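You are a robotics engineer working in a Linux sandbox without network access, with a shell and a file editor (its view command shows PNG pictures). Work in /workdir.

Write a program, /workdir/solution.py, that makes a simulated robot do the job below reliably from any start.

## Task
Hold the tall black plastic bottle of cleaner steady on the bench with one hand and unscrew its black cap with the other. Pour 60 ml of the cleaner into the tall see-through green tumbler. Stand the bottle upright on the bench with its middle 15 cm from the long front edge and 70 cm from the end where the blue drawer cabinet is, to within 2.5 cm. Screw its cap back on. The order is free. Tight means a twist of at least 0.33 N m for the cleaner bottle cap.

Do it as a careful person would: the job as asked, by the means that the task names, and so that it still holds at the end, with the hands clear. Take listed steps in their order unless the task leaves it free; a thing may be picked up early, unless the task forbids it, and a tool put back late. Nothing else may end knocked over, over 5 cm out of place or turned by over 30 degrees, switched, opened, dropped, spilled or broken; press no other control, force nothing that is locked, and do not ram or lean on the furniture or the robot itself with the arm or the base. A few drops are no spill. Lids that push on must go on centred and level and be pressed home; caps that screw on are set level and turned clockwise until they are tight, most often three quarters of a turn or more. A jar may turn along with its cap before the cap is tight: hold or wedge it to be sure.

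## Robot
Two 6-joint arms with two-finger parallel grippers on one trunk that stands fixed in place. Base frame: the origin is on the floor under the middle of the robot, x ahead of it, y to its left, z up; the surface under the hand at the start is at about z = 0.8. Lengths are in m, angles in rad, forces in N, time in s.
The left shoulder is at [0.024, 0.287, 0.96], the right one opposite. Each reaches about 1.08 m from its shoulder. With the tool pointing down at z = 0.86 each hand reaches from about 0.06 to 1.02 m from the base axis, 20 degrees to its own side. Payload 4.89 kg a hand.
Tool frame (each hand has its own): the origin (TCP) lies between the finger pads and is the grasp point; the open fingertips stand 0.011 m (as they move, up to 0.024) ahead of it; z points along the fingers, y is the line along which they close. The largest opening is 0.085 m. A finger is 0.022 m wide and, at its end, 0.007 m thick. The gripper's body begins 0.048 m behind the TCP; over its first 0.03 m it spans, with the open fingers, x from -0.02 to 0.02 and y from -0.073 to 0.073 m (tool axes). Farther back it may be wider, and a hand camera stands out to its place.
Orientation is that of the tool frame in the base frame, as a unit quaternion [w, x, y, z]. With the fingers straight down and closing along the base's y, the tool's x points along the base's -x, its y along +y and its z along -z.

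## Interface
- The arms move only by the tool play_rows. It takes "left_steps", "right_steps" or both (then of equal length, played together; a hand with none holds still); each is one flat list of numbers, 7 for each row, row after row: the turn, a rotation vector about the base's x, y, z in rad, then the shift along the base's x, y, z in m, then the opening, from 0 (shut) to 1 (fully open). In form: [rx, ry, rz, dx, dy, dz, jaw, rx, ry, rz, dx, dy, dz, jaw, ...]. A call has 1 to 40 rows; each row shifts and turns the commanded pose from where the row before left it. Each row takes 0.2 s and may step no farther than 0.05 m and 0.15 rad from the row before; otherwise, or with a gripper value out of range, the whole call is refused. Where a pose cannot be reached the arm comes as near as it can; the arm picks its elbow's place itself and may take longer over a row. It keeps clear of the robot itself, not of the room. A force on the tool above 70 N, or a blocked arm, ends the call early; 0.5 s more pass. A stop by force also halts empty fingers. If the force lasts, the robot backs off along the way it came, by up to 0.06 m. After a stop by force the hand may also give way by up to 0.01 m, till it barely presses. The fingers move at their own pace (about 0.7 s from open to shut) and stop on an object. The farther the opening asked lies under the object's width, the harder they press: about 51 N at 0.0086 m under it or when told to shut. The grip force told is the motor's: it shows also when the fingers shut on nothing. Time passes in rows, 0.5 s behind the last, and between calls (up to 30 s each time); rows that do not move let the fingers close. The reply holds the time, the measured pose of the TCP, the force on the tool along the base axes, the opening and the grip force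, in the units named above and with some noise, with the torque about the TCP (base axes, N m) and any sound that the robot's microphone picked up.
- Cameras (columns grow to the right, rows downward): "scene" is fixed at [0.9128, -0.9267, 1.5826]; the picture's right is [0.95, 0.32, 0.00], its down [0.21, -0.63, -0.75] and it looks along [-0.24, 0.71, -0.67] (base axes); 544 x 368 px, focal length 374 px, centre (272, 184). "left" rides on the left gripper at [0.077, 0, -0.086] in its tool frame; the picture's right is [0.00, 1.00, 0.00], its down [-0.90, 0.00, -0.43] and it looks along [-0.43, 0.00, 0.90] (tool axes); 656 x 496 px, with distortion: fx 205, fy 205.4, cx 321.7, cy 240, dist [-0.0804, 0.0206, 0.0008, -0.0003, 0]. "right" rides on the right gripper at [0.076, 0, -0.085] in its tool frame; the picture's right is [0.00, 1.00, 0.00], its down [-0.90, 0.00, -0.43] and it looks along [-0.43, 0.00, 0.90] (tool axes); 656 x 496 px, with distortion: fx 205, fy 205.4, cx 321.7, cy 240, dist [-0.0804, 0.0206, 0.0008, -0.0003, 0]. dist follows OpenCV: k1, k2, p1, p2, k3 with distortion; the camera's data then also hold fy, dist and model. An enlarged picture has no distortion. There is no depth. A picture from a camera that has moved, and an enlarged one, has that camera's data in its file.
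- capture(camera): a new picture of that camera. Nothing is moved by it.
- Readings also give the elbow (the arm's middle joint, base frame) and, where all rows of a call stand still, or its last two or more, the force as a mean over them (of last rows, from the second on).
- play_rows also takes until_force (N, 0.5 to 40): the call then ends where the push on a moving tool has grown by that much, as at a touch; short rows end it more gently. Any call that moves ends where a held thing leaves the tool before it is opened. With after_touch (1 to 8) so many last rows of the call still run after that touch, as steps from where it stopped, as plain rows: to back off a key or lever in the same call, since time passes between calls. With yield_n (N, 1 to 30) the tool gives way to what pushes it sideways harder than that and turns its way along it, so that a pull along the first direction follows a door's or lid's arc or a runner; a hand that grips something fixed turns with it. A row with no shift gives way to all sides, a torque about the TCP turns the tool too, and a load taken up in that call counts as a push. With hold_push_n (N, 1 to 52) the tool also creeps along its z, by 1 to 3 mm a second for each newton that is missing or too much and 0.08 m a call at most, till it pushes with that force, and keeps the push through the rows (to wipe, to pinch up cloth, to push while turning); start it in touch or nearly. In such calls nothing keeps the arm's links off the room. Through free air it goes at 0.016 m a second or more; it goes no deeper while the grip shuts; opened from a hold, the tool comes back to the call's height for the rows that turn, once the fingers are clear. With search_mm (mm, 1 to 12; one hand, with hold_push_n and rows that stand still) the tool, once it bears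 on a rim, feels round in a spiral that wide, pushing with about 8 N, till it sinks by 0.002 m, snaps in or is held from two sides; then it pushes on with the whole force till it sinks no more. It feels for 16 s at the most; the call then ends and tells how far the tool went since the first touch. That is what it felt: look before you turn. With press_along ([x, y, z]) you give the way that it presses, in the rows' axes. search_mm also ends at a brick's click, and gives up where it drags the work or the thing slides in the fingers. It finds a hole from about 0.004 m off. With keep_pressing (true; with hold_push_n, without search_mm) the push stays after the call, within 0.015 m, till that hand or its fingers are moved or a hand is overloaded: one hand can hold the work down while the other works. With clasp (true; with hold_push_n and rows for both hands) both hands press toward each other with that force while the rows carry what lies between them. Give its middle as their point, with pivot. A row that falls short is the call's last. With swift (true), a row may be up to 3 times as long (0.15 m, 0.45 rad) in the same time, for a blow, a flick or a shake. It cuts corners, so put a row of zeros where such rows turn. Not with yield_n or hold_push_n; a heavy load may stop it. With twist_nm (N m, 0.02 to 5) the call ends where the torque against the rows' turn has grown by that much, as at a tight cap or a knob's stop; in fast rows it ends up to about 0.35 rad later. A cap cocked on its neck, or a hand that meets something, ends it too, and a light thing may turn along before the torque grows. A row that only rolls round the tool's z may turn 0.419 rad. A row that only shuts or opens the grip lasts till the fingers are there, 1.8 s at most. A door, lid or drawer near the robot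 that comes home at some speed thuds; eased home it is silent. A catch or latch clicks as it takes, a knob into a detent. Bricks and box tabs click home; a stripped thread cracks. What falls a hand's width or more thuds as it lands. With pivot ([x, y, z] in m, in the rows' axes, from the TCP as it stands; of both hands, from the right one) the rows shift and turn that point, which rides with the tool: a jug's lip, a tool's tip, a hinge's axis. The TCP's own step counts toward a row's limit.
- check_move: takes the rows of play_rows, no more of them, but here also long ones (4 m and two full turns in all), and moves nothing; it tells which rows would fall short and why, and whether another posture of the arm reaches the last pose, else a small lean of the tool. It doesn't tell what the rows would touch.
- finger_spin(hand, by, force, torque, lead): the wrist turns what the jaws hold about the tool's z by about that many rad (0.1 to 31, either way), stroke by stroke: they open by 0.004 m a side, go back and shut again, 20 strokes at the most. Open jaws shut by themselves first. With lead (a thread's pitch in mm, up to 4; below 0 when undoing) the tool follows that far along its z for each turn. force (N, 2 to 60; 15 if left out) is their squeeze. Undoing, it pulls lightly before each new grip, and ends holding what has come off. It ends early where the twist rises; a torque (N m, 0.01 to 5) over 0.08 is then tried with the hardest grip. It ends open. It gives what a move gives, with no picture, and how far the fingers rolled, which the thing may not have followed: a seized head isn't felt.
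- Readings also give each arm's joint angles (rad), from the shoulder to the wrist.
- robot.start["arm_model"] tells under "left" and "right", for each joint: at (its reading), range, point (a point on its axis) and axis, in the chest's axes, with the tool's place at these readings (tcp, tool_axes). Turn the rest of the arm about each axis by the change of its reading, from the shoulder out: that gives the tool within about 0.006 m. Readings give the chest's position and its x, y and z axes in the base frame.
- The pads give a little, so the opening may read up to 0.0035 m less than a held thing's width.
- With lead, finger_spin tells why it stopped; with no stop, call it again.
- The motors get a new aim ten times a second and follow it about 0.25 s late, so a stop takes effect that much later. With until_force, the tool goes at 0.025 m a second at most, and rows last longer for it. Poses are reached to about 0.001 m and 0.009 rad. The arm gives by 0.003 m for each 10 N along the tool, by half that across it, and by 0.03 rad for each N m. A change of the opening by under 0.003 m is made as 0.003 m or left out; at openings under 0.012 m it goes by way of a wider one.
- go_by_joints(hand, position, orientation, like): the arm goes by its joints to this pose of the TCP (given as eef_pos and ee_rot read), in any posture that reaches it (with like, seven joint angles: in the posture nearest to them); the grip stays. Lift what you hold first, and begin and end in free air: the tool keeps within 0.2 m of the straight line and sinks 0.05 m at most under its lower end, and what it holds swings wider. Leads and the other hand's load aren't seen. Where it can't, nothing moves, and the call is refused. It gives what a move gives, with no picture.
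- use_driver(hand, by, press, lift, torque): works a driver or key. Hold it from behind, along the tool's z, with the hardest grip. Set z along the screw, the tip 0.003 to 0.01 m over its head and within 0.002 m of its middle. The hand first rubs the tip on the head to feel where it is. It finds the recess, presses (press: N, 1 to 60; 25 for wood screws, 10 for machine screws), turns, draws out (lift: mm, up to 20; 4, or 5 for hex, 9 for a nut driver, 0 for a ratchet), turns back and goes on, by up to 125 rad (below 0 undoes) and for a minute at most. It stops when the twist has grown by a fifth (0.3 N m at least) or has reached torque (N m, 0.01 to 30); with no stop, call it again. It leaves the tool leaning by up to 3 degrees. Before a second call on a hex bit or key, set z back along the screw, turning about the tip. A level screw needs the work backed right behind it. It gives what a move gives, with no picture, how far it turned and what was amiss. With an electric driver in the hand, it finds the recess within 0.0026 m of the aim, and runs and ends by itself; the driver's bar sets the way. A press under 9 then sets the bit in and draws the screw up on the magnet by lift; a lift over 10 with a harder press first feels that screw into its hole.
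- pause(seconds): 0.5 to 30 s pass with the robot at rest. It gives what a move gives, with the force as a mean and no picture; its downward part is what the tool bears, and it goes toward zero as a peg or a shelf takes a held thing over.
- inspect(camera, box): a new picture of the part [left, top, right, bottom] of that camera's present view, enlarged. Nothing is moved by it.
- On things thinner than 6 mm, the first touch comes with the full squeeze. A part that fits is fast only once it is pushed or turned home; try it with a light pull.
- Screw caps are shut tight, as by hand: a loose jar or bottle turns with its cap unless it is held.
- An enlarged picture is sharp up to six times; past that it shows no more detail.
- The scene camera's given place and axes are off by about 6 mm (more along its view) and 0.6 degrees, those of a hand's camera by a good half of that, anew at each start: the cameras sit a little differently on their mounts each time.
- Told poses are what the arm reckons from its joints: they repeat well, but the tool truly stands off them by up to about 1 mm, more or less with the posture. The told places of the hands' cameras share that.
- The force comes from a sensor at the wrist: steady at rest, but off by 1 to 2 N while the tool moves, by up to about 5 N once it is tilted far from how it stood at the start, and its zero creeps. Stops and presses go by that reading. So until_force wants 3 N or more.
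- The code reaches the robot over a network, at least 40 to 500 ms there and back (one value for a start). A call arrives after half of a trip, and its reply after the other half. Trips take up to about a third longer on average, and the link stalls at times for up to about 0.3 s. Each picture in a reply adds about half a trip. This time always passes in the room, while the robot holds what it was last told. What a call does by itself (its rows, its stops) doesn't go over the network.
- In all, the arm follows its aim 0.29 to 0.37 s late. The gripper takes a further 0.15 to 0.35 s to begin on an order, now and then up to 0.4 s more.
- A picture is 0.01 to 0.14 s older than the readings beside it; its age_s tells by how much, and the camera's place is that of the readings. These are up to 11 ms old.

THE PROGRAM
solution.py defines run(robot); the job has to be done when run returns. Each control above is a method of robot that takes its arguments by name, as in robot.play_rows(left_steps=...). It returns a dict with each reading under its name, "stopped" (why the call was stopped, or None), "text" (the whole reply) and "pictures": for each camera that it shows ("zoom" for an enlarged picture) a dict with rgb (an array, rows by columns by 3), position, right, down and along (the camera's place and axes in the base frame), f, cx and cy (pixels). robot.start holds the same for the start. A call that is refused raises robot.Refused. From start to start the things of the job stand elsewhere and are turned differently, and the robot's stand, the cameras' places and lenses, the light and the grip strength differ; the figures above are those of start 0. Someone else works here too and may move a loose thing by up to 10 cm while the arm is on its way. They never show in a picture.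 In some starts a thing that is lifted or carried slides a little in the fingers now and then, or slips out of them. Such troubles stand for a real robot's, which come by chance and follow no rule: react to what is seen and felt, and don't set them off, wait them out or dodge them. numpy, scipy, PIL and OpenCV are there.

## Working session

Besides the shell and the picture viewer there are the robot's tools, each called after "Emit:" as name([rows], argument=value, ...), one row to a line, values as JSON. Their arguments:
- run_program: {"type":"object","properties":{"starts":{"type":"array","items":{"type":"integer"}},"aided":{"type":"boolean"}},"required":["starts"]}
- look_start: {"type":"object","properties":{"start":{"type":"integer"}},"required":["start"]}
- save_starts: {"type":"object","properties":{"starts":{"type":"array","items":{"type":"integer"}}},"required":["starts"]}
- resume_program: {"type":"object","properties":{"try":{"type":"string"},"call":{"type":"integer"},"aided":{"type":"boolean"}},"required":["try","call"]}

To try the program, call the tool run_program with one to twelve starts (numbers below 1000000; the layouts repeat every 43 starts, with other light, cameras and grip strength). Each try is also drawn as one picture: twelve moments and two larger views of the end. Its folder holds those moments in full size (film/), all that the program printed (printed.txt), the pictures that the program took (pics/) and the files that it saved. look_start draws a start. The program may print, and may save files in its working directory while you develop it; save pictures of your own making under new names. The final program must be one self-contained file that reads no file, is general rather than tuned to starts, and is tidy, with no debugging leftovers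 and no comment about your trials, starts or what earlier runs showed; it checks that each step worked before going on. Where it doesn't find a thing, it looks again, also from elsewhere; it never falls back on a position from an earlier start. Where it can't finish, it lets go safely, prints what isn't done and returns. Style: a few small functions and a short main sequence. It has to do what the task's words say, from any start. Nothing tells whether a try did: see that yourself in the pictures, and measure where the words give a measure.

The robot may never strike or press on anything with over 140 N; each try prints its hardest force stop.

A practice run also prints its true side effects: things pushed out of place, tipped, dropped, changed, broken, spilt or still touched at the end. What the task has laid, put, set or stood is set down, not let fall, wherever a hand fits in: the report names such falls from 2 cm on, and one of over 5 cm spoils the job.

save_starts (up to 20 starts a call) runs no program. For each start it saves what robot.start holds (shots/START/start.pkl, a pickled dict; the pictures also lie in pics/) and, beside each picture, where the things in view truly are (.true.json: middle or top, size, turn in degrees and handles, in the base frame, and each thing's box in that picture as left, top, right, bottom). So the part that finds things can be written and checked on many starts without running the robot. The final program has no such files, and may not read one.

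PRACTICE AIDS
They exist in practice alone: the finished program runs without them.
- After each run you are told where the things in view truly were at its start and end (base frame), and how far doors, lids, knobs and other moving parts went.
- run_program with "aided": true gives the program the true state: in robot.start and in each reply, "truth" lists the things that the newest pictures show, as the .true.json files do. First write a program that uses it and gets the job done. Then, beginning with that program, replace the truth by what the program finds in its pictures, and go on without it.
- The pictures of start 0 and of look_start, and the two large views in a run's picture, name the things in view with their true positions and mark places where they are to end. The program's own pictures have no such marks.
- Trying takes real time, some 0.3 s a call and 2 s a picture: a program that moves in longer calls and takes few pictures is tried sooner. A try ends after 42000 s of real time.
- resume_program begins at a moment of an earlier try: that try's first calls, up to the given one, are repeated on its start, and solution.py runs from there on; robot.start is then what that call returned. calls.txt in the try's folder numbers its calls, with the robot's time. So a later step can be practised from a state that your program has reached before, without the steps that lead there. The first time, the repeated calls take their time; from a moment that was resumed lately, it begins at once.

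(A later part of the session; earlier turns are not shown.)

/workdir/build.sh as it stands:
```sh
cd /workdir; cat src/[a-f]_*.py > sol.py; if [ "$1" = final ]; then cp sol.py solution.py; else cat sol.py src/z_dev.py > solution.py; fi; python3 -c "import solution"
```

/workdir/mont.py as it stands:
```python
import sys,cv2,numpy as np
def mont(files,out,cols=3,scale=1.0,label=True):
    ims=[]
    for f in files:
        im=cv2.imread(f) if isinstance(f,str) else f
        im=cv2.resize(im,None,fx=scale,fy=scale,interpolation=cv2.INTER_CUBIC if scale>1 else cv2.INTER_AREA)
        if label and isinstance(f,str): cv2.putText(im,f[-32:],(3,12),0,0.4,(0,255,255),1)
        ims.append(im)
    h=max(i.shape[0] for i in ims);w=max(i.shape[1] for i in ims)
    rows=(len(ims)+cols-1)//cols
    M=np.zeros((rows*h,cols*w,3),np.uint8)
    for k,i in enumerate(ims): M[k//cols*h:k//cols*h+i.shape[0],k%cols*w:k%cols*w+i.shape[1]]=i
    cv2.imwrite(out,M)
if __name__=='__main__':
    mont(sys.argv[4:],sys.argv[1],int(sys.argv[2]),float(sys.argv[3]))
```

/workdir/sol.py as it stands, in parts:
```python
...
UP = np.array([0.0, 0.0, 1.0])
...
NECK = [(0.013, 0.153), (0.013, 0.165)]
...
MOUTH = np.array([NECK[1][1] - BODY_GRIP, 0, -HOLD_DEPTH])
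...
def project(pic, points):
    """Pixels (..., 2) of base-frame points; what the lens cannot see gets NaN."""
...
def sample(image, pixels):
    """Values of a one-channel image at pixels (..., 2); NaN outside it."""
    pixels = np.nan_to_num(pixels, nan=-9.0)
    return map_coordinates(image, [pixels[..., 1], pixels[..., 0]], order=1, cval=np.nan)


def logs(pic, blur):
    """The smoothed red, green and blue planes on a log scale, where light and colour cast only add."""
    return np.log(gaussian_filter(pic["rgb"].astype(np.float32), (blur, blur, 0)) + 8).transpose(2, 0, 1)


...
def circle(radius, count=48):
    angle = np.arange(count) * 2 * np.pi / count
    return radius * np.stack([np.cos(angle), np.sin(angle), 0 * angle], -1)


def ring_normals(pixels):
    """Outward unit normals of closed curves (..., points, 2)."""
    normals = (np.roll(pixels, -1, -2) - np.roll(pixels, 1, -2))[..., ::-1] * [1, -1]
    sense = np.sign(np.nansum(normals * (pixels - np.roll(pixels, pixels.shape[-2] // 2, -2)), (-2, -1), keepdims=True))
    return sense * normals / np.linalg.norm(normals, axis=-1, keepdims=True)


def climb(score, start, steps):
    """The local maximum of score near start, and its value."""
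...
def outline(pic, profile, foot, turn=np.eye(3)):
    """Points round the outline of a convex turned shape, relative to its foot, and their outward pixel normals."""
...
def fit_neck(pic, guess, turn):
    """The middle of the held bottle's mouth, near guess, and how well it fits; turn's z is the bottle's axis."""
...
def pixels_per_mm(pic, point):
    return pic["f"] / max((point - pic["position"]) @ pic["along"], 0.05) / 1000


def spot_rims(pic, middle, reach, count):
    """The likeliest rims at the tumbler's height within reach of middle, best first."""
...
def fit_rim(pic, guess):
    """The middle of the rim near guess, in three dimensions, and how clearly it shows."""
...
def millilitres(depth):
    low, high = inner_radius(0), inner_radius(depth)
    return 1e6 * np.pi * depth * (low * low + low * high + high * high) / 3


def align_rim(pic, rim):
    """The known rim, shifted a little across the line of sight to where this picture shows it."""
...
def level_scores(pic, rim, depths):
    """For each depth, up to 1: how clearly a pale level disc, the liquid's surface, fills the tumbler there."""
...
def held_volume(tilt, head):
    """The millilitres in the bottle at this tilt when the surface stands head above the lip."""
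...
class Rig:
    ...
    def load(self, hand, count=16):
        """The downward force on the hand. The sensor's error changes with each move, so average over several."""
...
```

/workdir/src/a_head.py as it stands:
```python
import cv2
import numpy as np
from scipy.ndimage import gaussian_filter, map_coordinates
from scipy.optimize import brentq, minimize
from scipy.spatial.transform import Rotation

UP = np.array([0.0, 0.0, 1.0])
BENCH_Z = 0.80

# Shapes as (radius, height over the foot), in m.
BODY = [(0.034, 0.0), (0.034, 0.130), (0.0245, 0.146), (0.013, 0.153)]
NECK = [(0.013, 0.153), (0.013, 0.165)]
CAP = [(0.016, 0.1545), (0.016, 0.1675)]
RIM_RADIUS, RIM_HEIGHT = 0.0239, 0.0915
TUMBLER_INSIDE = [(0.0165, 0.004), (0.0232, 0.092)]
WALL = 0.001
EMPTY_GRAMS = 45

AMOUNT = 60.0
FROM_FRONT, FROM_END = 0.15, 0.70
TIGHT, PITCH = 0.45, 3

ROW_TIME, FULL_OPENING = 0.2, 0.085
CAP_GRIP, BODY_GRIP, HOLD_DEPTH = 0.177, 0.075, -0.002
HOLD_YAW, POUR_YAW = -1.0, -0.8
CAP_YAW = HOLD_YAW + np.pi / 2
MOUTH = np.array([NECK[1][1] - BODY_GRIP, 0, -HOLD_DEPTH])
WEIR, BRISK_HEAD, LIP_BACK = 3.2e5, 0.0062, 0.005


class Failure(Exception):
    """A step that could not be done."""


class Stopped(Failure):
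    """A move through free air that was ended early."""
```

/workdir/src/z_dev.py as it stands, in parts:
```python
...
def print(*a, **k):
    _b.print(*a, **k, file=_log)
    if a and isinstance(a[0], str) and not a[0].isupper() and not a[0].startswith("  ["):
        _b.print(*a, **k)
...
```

View /workdir/v/a.png

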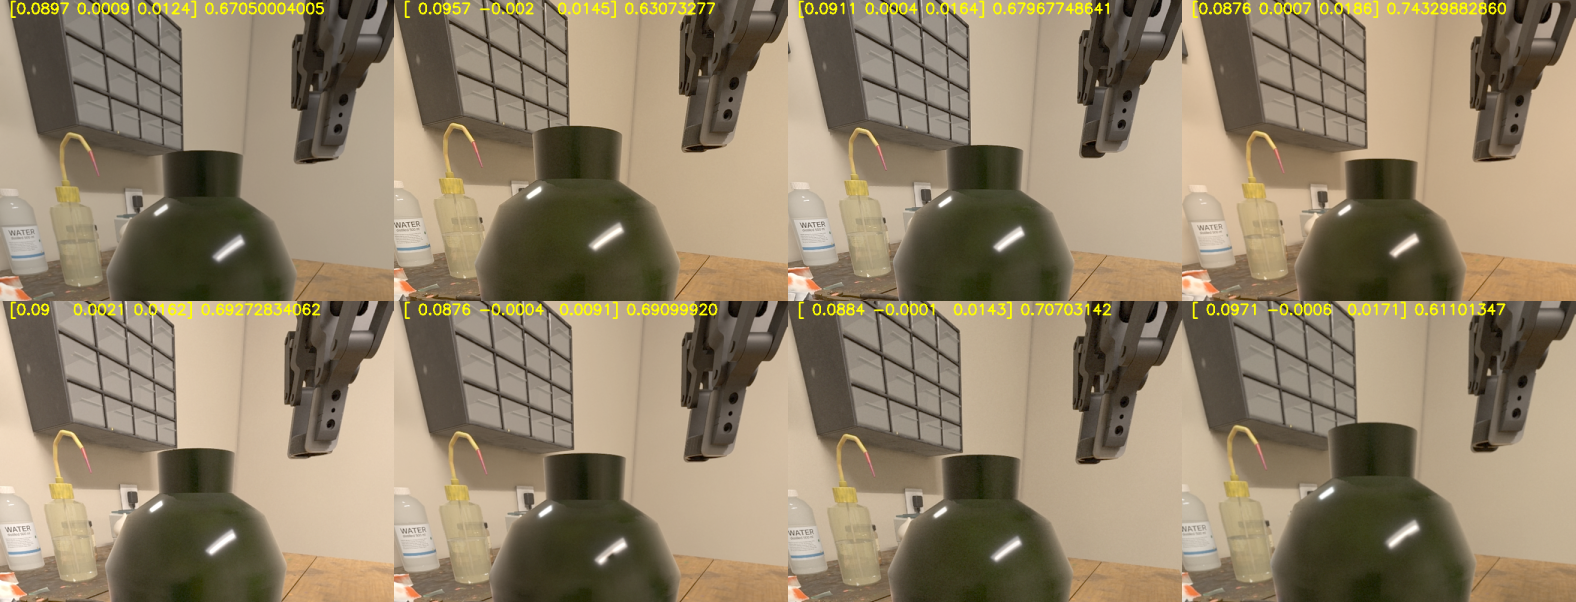

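```bash
cd /workdir && cat > t7.py <<'E'
from sol import *
import glob,re,pickle,sys
np.set_printoptions(precision=1,suppress=True,linewidth=200)
def pose(r,h='left'):
    return np.array(r[h+'_eef_pos']),Rotation.from_quat(np.roll(r[h+'_ee_rot'],-1)).as_matrix()
def items(d,tag):
    L=open(d+'/log.txt').read().splitlines()
    for i,l in enumerate(L):
        if l.startswith(tag):
            n=int(re.search(r'\[p(\d+)',L[i-1]).group(1))
            yield n,pickle.load(open(f'{d}/p{n}.pkl','rb')),l
def T(r,name): return [np.array(t['centre']) for t in r['truth'] if t['name']==name][0]
def neck2(pic,guess,turn):
    neck = [(radius, height - NECK[1][1]) for radius, height in NECK]
    points, normals = outline(pic, neck, guess, turn)
    scale = pixels_per_mm(pic,guess)
    gray=gaussian_filter(pic['rgb'].astype(np.float32).mean(-1),0.15*scale)
    def score(m):
        px=project(pic,m+points)
        return np.nan_to_num(sample(gray,px+0.25*scale*normals)-sample(gray,px-0.25*scale*normals)).clip(0,None).__pow__(0.7).mean()
    best=max((climb(score,guess+k*(guess-pic['position']),[0.001]*3) for k in (0,-0.05,-0.1)),key=lambda b:b[1])
    return best
if __name__=='__main__':
  for s in (0,3,5,6,7,8):
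    d=f'runs/017_start{s}'
    out=[]
    for n,(p,r),l in list(items(d,'MOUTH'))[:4]:
        here,ax=pose(r);true=T(r,'cleaner bottle')+0.0825*ax[:,0]
        m,sc=fit_neck(p,here+ax@MOUTH,ax[:,[1,2,0]])
        m2,_=neck2(p,m,ax[:,[1,2,0]])
        out.append(np.r_[(m-true)@ax,(m2-true)@ax]*1000)
    print(s,'upright',out[0],'tilted',out[3])
    for n,(p,r),l in list(items(d,'NEAR'))[:3]:
        here,ax=pose(r);true=T(r,'rinse tumbler')+0.046*UP
        m,sc=fit_rim(p,spot_rims(p,true,0.02,1)[0])
        print('    rim',(m-true)@ax*1000,round(sc,2),end='')
    print()
E
python3 t7.py
```

```text
0 upright [-0.7  0.6  6.8 -1.   0.5  4.4] tilted [0.4 0.9 5.7 0.2 0.8 3.8]
    rim [ 0.3  4.6 -4.9] 0.94    rim [-0.1  3.3 -4.7] 0.91    rim [-0.1  2.7 -4.8] 0.7
3 upright [ 6.2 -2.2 10.2  3.9 -1.9 -0.2] tilted [ 4.1 -1.9  2.2  3.3 -1.8 -1.2]
    rim [ 3.3  1.5 -8.1] 0.71    rim [ 3.1  0.5 -7.8] 0.91    rim [ 3.  -0.2 -7.8] 0.72
5 upright [-3.2  1.4 13.2 -3.2  1.3 11.9] tilted [-2.6  0.6 12.4 -2.7  0.7 10.6]
    rim [-3.5  4.3  2.1] 0.95    rim [-3.3  2.7  1.6] 0.9    rim [-3.4  2.2  2.3] 0.68
6 upright [-0.6  2.1 13.  -1.1  2.1  9.9] tilted [-1.   1.   9.  -1.1  1.2  8. ]
    rim [-3.   5.   0.4] 0.79    rim [-2.   3.8 -0.6] 0.92    rim [-2.2  3.1 -0.3] 0.63
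7 upright [-3.2  0.2  5.2 -3.2  0.2  4.1] tilted [-3.3 -1.1  4.4 -3.5 -1.   2.7]
    rim [-4.2  2.7 -4.9] 0.94    rim [-3.7  1.7 -5.1] 0.93    rim [-4.   1.  -5.5] 0.75
8 upright [-1.5 -0.1 10.7 -1.7 -0.1  9.3] tilted [-1.7  0.3  9.9 -1.9  0.3  7.6]
    rim [-1.7  3.1 -0.6] 0.93    rim [-1.8  1.9 -0.2] 0.89    rim [-1.9  1.3 -0.1] 0.64
```

```bash
cd /workdir && sed -i 's/^RIM_RADIUS, RIM_HEIGHT = 0.0239, 0.0915/RIM_RADIUS, RIM_HEIGHT = 0.02465, 0.0915/' src/a_head.py && sh build.sh && cat > t8.py <<'E'
from t7 import *
from mont import mont
def disc(pic,c,r,k=0.06,sel=slice(None)):
    px=project(pic,c+circle(r,120));o=0.4*sc*ring_normals(px)
    return np.tanh(np.nan_to_num(sample(gray,px-o)-sample(gray,px+o))/k)[sel].mean()
for s in (0,3,5,6,7,8):
    d=f'runs/017_start{s}'
    near=list(items(d,'NEAR'))
    for n,(p,r),l in list(items(d,'LEVEL'))[1:]:
        pn,rn=pickle.load(open(f'{d}/p{n-3}.pkl','rb'))
        true=T(rn,'rinse tumbler')+0.046*UP
        rim,q=fit_rim(pn,spot_rims(pn,true,0.02,1)[0])
        rf=align_rim(p,rim)
        res=[]
        for pic,c in ((p,rf),(pn,rim)):
            sc=pixels_per_mm(pic,c);gray=logs(pic,0.25*sc).mean(0)
            hs=np.arange(0.02,0.08,0.0003) if not res else res[0][0]+np.arange(-0.003,0.003,0.0002)
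            rs=np.arange(0.017,0.025,0.0002)
            S=np.array([[disc(pic,c-h*UP,rr) for rr in rs] for h in hs])
            i,j=np.unravel_index(S.argmax(),S.shape);res.append((hs[i],rs[j],S.max()))
        print(s,n,'far drop %.1f r %.1f q %.2f | near drop %.1f r %.1f q %.2f'%(res[0][0]*1e3,res[0][1]*1e3,res[0][2],res[1][0]*1e3,res[1][1]*1e3,res[1][2]),(rf-rim)*1000)
E
python3 t8.py
```

```text
0 136 far drop 68.9 r 17.0 q 0.35 | near drop 70.1 r 20.0 q 0.35 [-0.1 -0.2  0. ]
0 153 far drop 37.4 r 20.2 q 0.80 | near drop 36.2 r 21.2 q 0.67 [-0.4 -0.6  0. ]
0 170 far drop 32.0 r 20.2 q 0.80 | near drop 30.8 r 21.6 q 0.65 [-0.3 -0.4 -0.2]
3 136 far drop 71.6 r 17.6 q 0.53 | near drop 74.2 r 21.0 q 0.30 [-0.2 -0.4  0. ]
3 153 far drop 40.1 r 19.6 q 0.75 | near drop 39.1 r 20.8 q 0.52 [0.5 0.9 0. ]
3 170 far drop 31.4 r 21.2 q 0.65 | near drop 30.4 r 21.4 q 0.69 [0.2 0.4 0. ]
5 136 far drop 70.1 r 17.2 q 0.44 | near drop 71.9 r 20.2 q 0.26 [0.  0.  0.5]
5 153 far drop 43.1 r 19.4 q 0.70 | near drop 42.7 r 20.8 q 0.44 [-0.7 -1.1  0.8]
5 170 far drop 32.6 r 21.0 q 0.71 | near drop 31.6 r 21.6 q 0.54 [-0.3 -0.4  0.8]
6 136 far drop 62.9 r 17.8 q 0.50 | near drop 63.3 r 21.0 q 0.32 [-0.1 -0.2  0.8]
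6 153 far drop 35.9 r 20.0 q 0.81 | near drop 34.5 r 21.6 q 0.52 [-0.5 -0.9  1. ]
7 136 far drop 60.5 r 17.0 q 0.70 | near drop 59.3 r 19.8 q 0.27 [-0.3 -0.4  0.2]
7 153 far drop 37.7 r 19.6 q 0.85 | near drop 36.1 r 21.4 q 0.40 [-0.4 -0.6  0.5]
7 170 far drop 29.9 r 19.4 q 0.85 | near drop 28.9 r 21.4 q 0.53 [0.1 0.2 0.5]
8 136 far drop 55.4 r 19.6 q 0.50 | near drop 55.4 r 19.6 q 0.30 [-0.5 -0.9 -0.8]
8 153 far drop 33.8 r 19.4 q 0.75 | near drop 32.6 r 21.6 q 0.62 [-0.8 -1.3 -0.5]
```

```bash
cd /workdir && cat > t9.py <<'E'
from t7 import *
from mont import mont
ims=[]
for s,k in ((7,0),(7,3),(8,2)):
    d=f'runs/017_start{s}'
    n,(p,r),l=list(items(d,'LEVEL'))[k]
    pn,rn=pickle.load(open(f'{d}/p{n-3}.pkl','rb'))
    true=T(rn,'rinse tumbler')+0.046*UP
    rim,q=fit_rim(pn,spot_rims(pn,true,0.02,1)[0]); rf=align_rim(p,rim)
    if k==0:
      for pic,c in ((p,rf),(pn,rim)):
        sc=pixels_per_mm(pic,c);L=logs(pic,0.25*sc);gray=L[1]-L[0]
        def disc(c,r):
            px=project(pic,c+circle(r,120));o=0.4*sc*ring_normals(px)
            return np.tanh(np.nan_to_num(sample(gray,px-o)-sample(gray,px+o))/0.1).mean()
        hs=np.arange(0.07,0.094,0.0002);rs=np.arange(0.005,0.018,0.0002)
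        S=np.array([[disc(c-h*UP,rr) for rr in rs] for h in hs]);i,j=np.unravel_index(S.argmax(),S.shape);print('floor disc drop',hs[i],rs[j],S.max())
    dd=rf-p['position'];dd[2]=0;dd/=np.linalg.norm(dd);rr=np.array([dd[1],-dd[0],0])
    U,Z=np.meshgrid(np.arange(-0.03,0.03,0.000125),np.arange(0.008,-0.104,-0.000125))
    uv=project(p,rf+U[...,None]*rr+Z[...,None]*UP).astype(np.float32)
    im=cv2.remap(p['rgb'][:,:,::-1],uv[...,0],uv[...,1],cv2.INTER_CUBIC)
    im=(255*(im/255.)**0.7).astype(np.uint8)
    for z in range(0,101,10):
        for u in (-25,-20,-15,15,20,25): cv2.circle(im,(int((u+30)*8),int((z+8)*8)),2,(0,0,255),-1)
    ims.append(im)
mont(ims,'v/a.png',3,1.0)
E
python3 t9.py
```

```text
floor disc drop 0.08680000000000049 0.007399999999999996 0.8854195
floor disc drop 0.08580000000000046 0.007199999999999996 0.63034153
```

View /workdir/v/a.png

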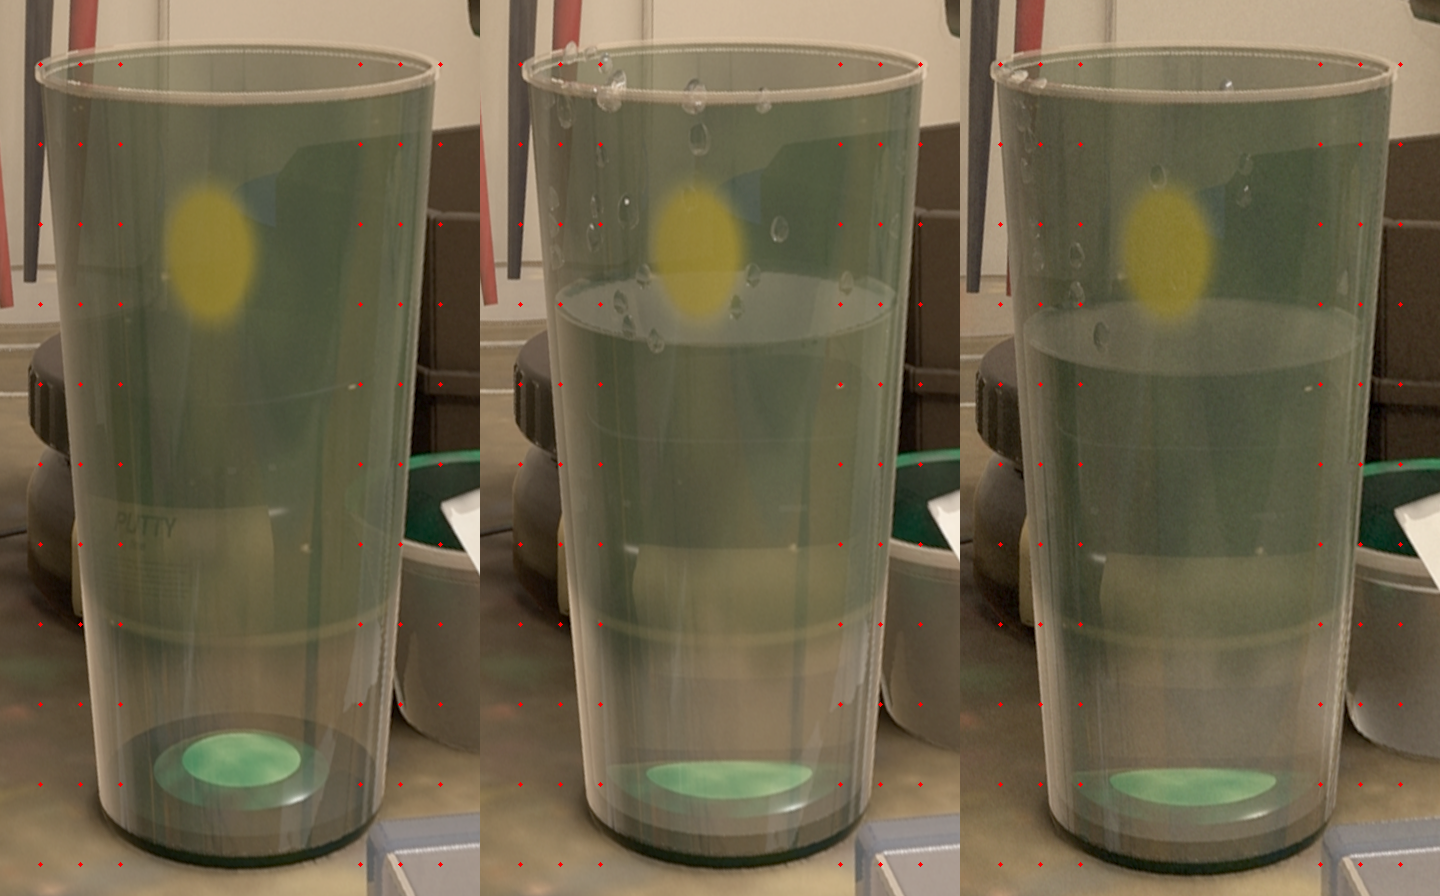

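```bash
cd /workdir && sed -i 's/^TUMBLER_INSIDE = .*/TUMBLER_INSIDE = [(0.0168, 0.004), (0.0234, 0.0915)]/' src/a_head.py && sh build.sh && cat > t10.py <<'E'
from t7 import *
import sol
from scipy.optimize import least_squares
sol.print=lambda *a:None
D=[]
for s in (0,3,5,6,7,8):
    d=f'runs/017_start{s}';txt=open(d+'/log.txt').read()
    dips=[eval(l[4:]) for l in txt.splitlines() if l.startswith('DIP')]
    lev=[]
    for n,(p,r),l in list(items(d,'LEVEL'))[1:]:
        pn,rn=pickle.load(open(f'{d}/p{n-3}.pkl','rb'))
        rim,q=fit_rim(pn,spot_rims(pn,T(rn,'rinse tumbler')+0.046*UP,0.02,1)[0])
        depths=np.arange(0.008,0.08,0.0002);S=level_scores(p,align_rim(p,rim),depths);lev.append((millilitres(depths[S.argmax()]),S.max()))
    wr=float(re.search(r'SET \w+ \[.*\] ([\d.]+)',txt).group(1));wl=float(re.search(r'LEFTLOAD ([\d.]+)',txt).group(1))
    D.append((s,[np.array(x[1]) for x in dips],np.array(lev),wr,wl))
pickle.dump(D,open('v/dips.pkl','wb'))
from scipy.ndimage import gaussian_filter1d
def flow(V,tilts,weir,blur,power=2):
    heads,step=np.linspace(0,0.02,21),0.04
    t=np.arange(-0.6,0.2*(len(tilts)-1)+0.6,step);th=gaussian_filter1d(np.interp(t,0.2*np.arange(len(tilts)),tilts),blur/step,mode='nearest')
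    left=V
    for x in th: left-=step*weir*0.006**2*(np.interp(left,held_volume(x,heads),heads)/0.006)**power
    return V-left
def res(x,show=False):
    out=[]
    for (s,dips,lev,wr,wl),V in zip(D,x[2:]):
        tot=0;pr=[]
        for t in dips: tot+=flow(V-tot,t,x[0]*1e5,abs(x[1])+0.01);pr.append(tot)
        out+=list(np.array(pr)-lev[:,0])
        if show: print(s,'V0 %.0f'%V,'grams %.0f %.0f'%(wr/9.81e-3-V,wl/9.81e-3-V),np.array(pr),lev[:,0],lev[:,1]*100)
    return out
r=least_squares(res,[3.2,0.1]+[220]*len(D),diff_step=0.01);print(r.x[:2]*100);res(r.x,True)
E
python3 t10.py
```

```text
[310.6  -0.1]
0 V0 241 grams 48 83 [18.8 56.1 61.2] [18.3 55.  62.6] [16.5 79.6 73.6]
3 V0 195 grams 83 56 [16.5 52.6 61.2] [15.2 51.6 63.2] [53.2 68.3 68.2]
5 V0 198 grams 41 97 [16.5 47.9 61.4] [17.1 47.2 61.8] [25.9 65.3 72.8]
6 V0 188 grams 61 48 [25.4 57.6] [24.5 57.2] [41.1 77.4]
7 V0 207 grams 56 51 [25.8 57.  63.3] [28.1 54.8 65.1] [61.1 66.3 66.5]
8 V0 190 grams 51 37 [32.2 61.4] [32.9 60.2] [42.9 76.8]
```

```bash
cd /workdir; cat > t11.py <<'E'
from t7 import *
for d in sys.argv[1:]:
    lastc=lastb=None
    for n in sorted(int(re.search(r'p(\d+)\.pkl',f).group(1)) for f in glob.glob(d+'/p*.pkl')):
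        r=pickle.load(open(f'{d}/p{n}.pkl','rb'))[1]
        tt={t['name']:t for t in r.get('truth',[])}
        if 'cleaner bottle cap' in tt and 0.025<r['right_width']<0.036:
            h,a=pose(r,'right');c=(tt['cleaner bottle cap']['centre']-h)@a*1000
            if lastc is None or np.abs(c-lastc).max()>1.6: print(d[-7:],n,r['time_s'],'cap',c,tt['cleaner bottle cap']['tilt']);lastc=c
        if 'cleaner bottle' in tt and 0.055<r['left_width']<0.07:
            h,a=pose(r,'left');c=(tt['cleaner bottle']['centre']-h)@a*1000
            if lastb is None or np.abs(c-lastb).max()>1.6: print(d[-7:],n,r['time_s'],'bottle',c,r['left_width']);lastb=c
E
python3 t11.py runs/017_start{0,3,4,5,6,7,8,9}; grep -h "^SPIN it" runs/017_start*/log.txt | cut -c48-; grep -h -m1 "^LEVEL" runs/017_start*/log.txt | cut -c1-40
```

```text
_start0 85 157.3 cap [ 0.4 -0.8 16.9] 1
_start0 85 157.3 bottle [7.9 0.3 5.6] 0.0651
_start3 85 147.8 cap [-0.6  1.2 15.9] 1
_start3 85 147.8 bottle [6.9 0.2 4.3] 0.0653
_start4 85 143.9 cap [0.5 0.  8. ] 1
_start4 85 143.9 bottle [ 6.9 -1.   5.4] 0.0636
_start4 105 166.8 bottle [ 1.1 -0.2  3.1] 0.0624
_start4 109 175.2 bottle [-2.  -0.3 -0.4] 0.0624
_start4 133 205.8 bottle [-4.4 -0.9 -3. ] 0.062
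_start4 155 242.4 bottle [-7.3 -0.4 -5.6] 0.062
_start5 85 173.2 cap [ 0.7  0.  16.7] 1
_start5 85 173.2 bottle [ 8.2 -0.7  5.4] 0.0645
_start6 85 155.3 cap [ 0.1  0.8 16. ] 1
_start6 85 155.3 bottle [8.1 0.  3.2] 0.0645
_start7 85 170.2 cap [-0.3  1.  16.3] 0
_start7 85 170.2 bottle [ 8.3 -0.6  3.8] 0.0628
_start8 85 157.3 cap [-0.8  0.2 14.7] 1
_start8 85 157.3 bottle [7.5 0.  3.6] 0.0652
_start9 83 156.0 cap [-0.7 -0.2 13.9] 0
_start9 83 156.0 bottle [7.8 0.1 4.4] 0.0636
ld [ 0.5422 -0.1464  0.9868] 0.0321 0.0651
ld [ 0.5389 -0.1452  0.9867] 0.032 0.0653
ld [ 0.5364 -0.1977  0.9873] 0.032 0.0636
ld [ 0.4899 -0.2004  0.9874] 0.0325 0.0645
ld [ 0.5893 -0.2556  0.9865] 0.0325 0.0645
ld [ 0.4406 -0.1029  0.9871] 0.0319 0.0628
ld [ 0.6323 -0.1037  0.9852] 0.0319 0.0652
ld [ 0.4826 -0.0549  0.987 ] 0.032 0.0636
LEVEL 74.22523503273199 0.07054577 [0.94
LEVEL 25.873473890041655 0.16503283 [0.9
LEVEL 21.833490634903637 0.12514588 [0.9
LEVEL 21.6243698031172 0.15946732 [0.895
LEVEL 72.49579225948366 0.016620973 [0.9
LEVEL 21.6243698031172 0.04029281 [0.840
LEVEL 25.873473890041655 0.213305 [1.045
```

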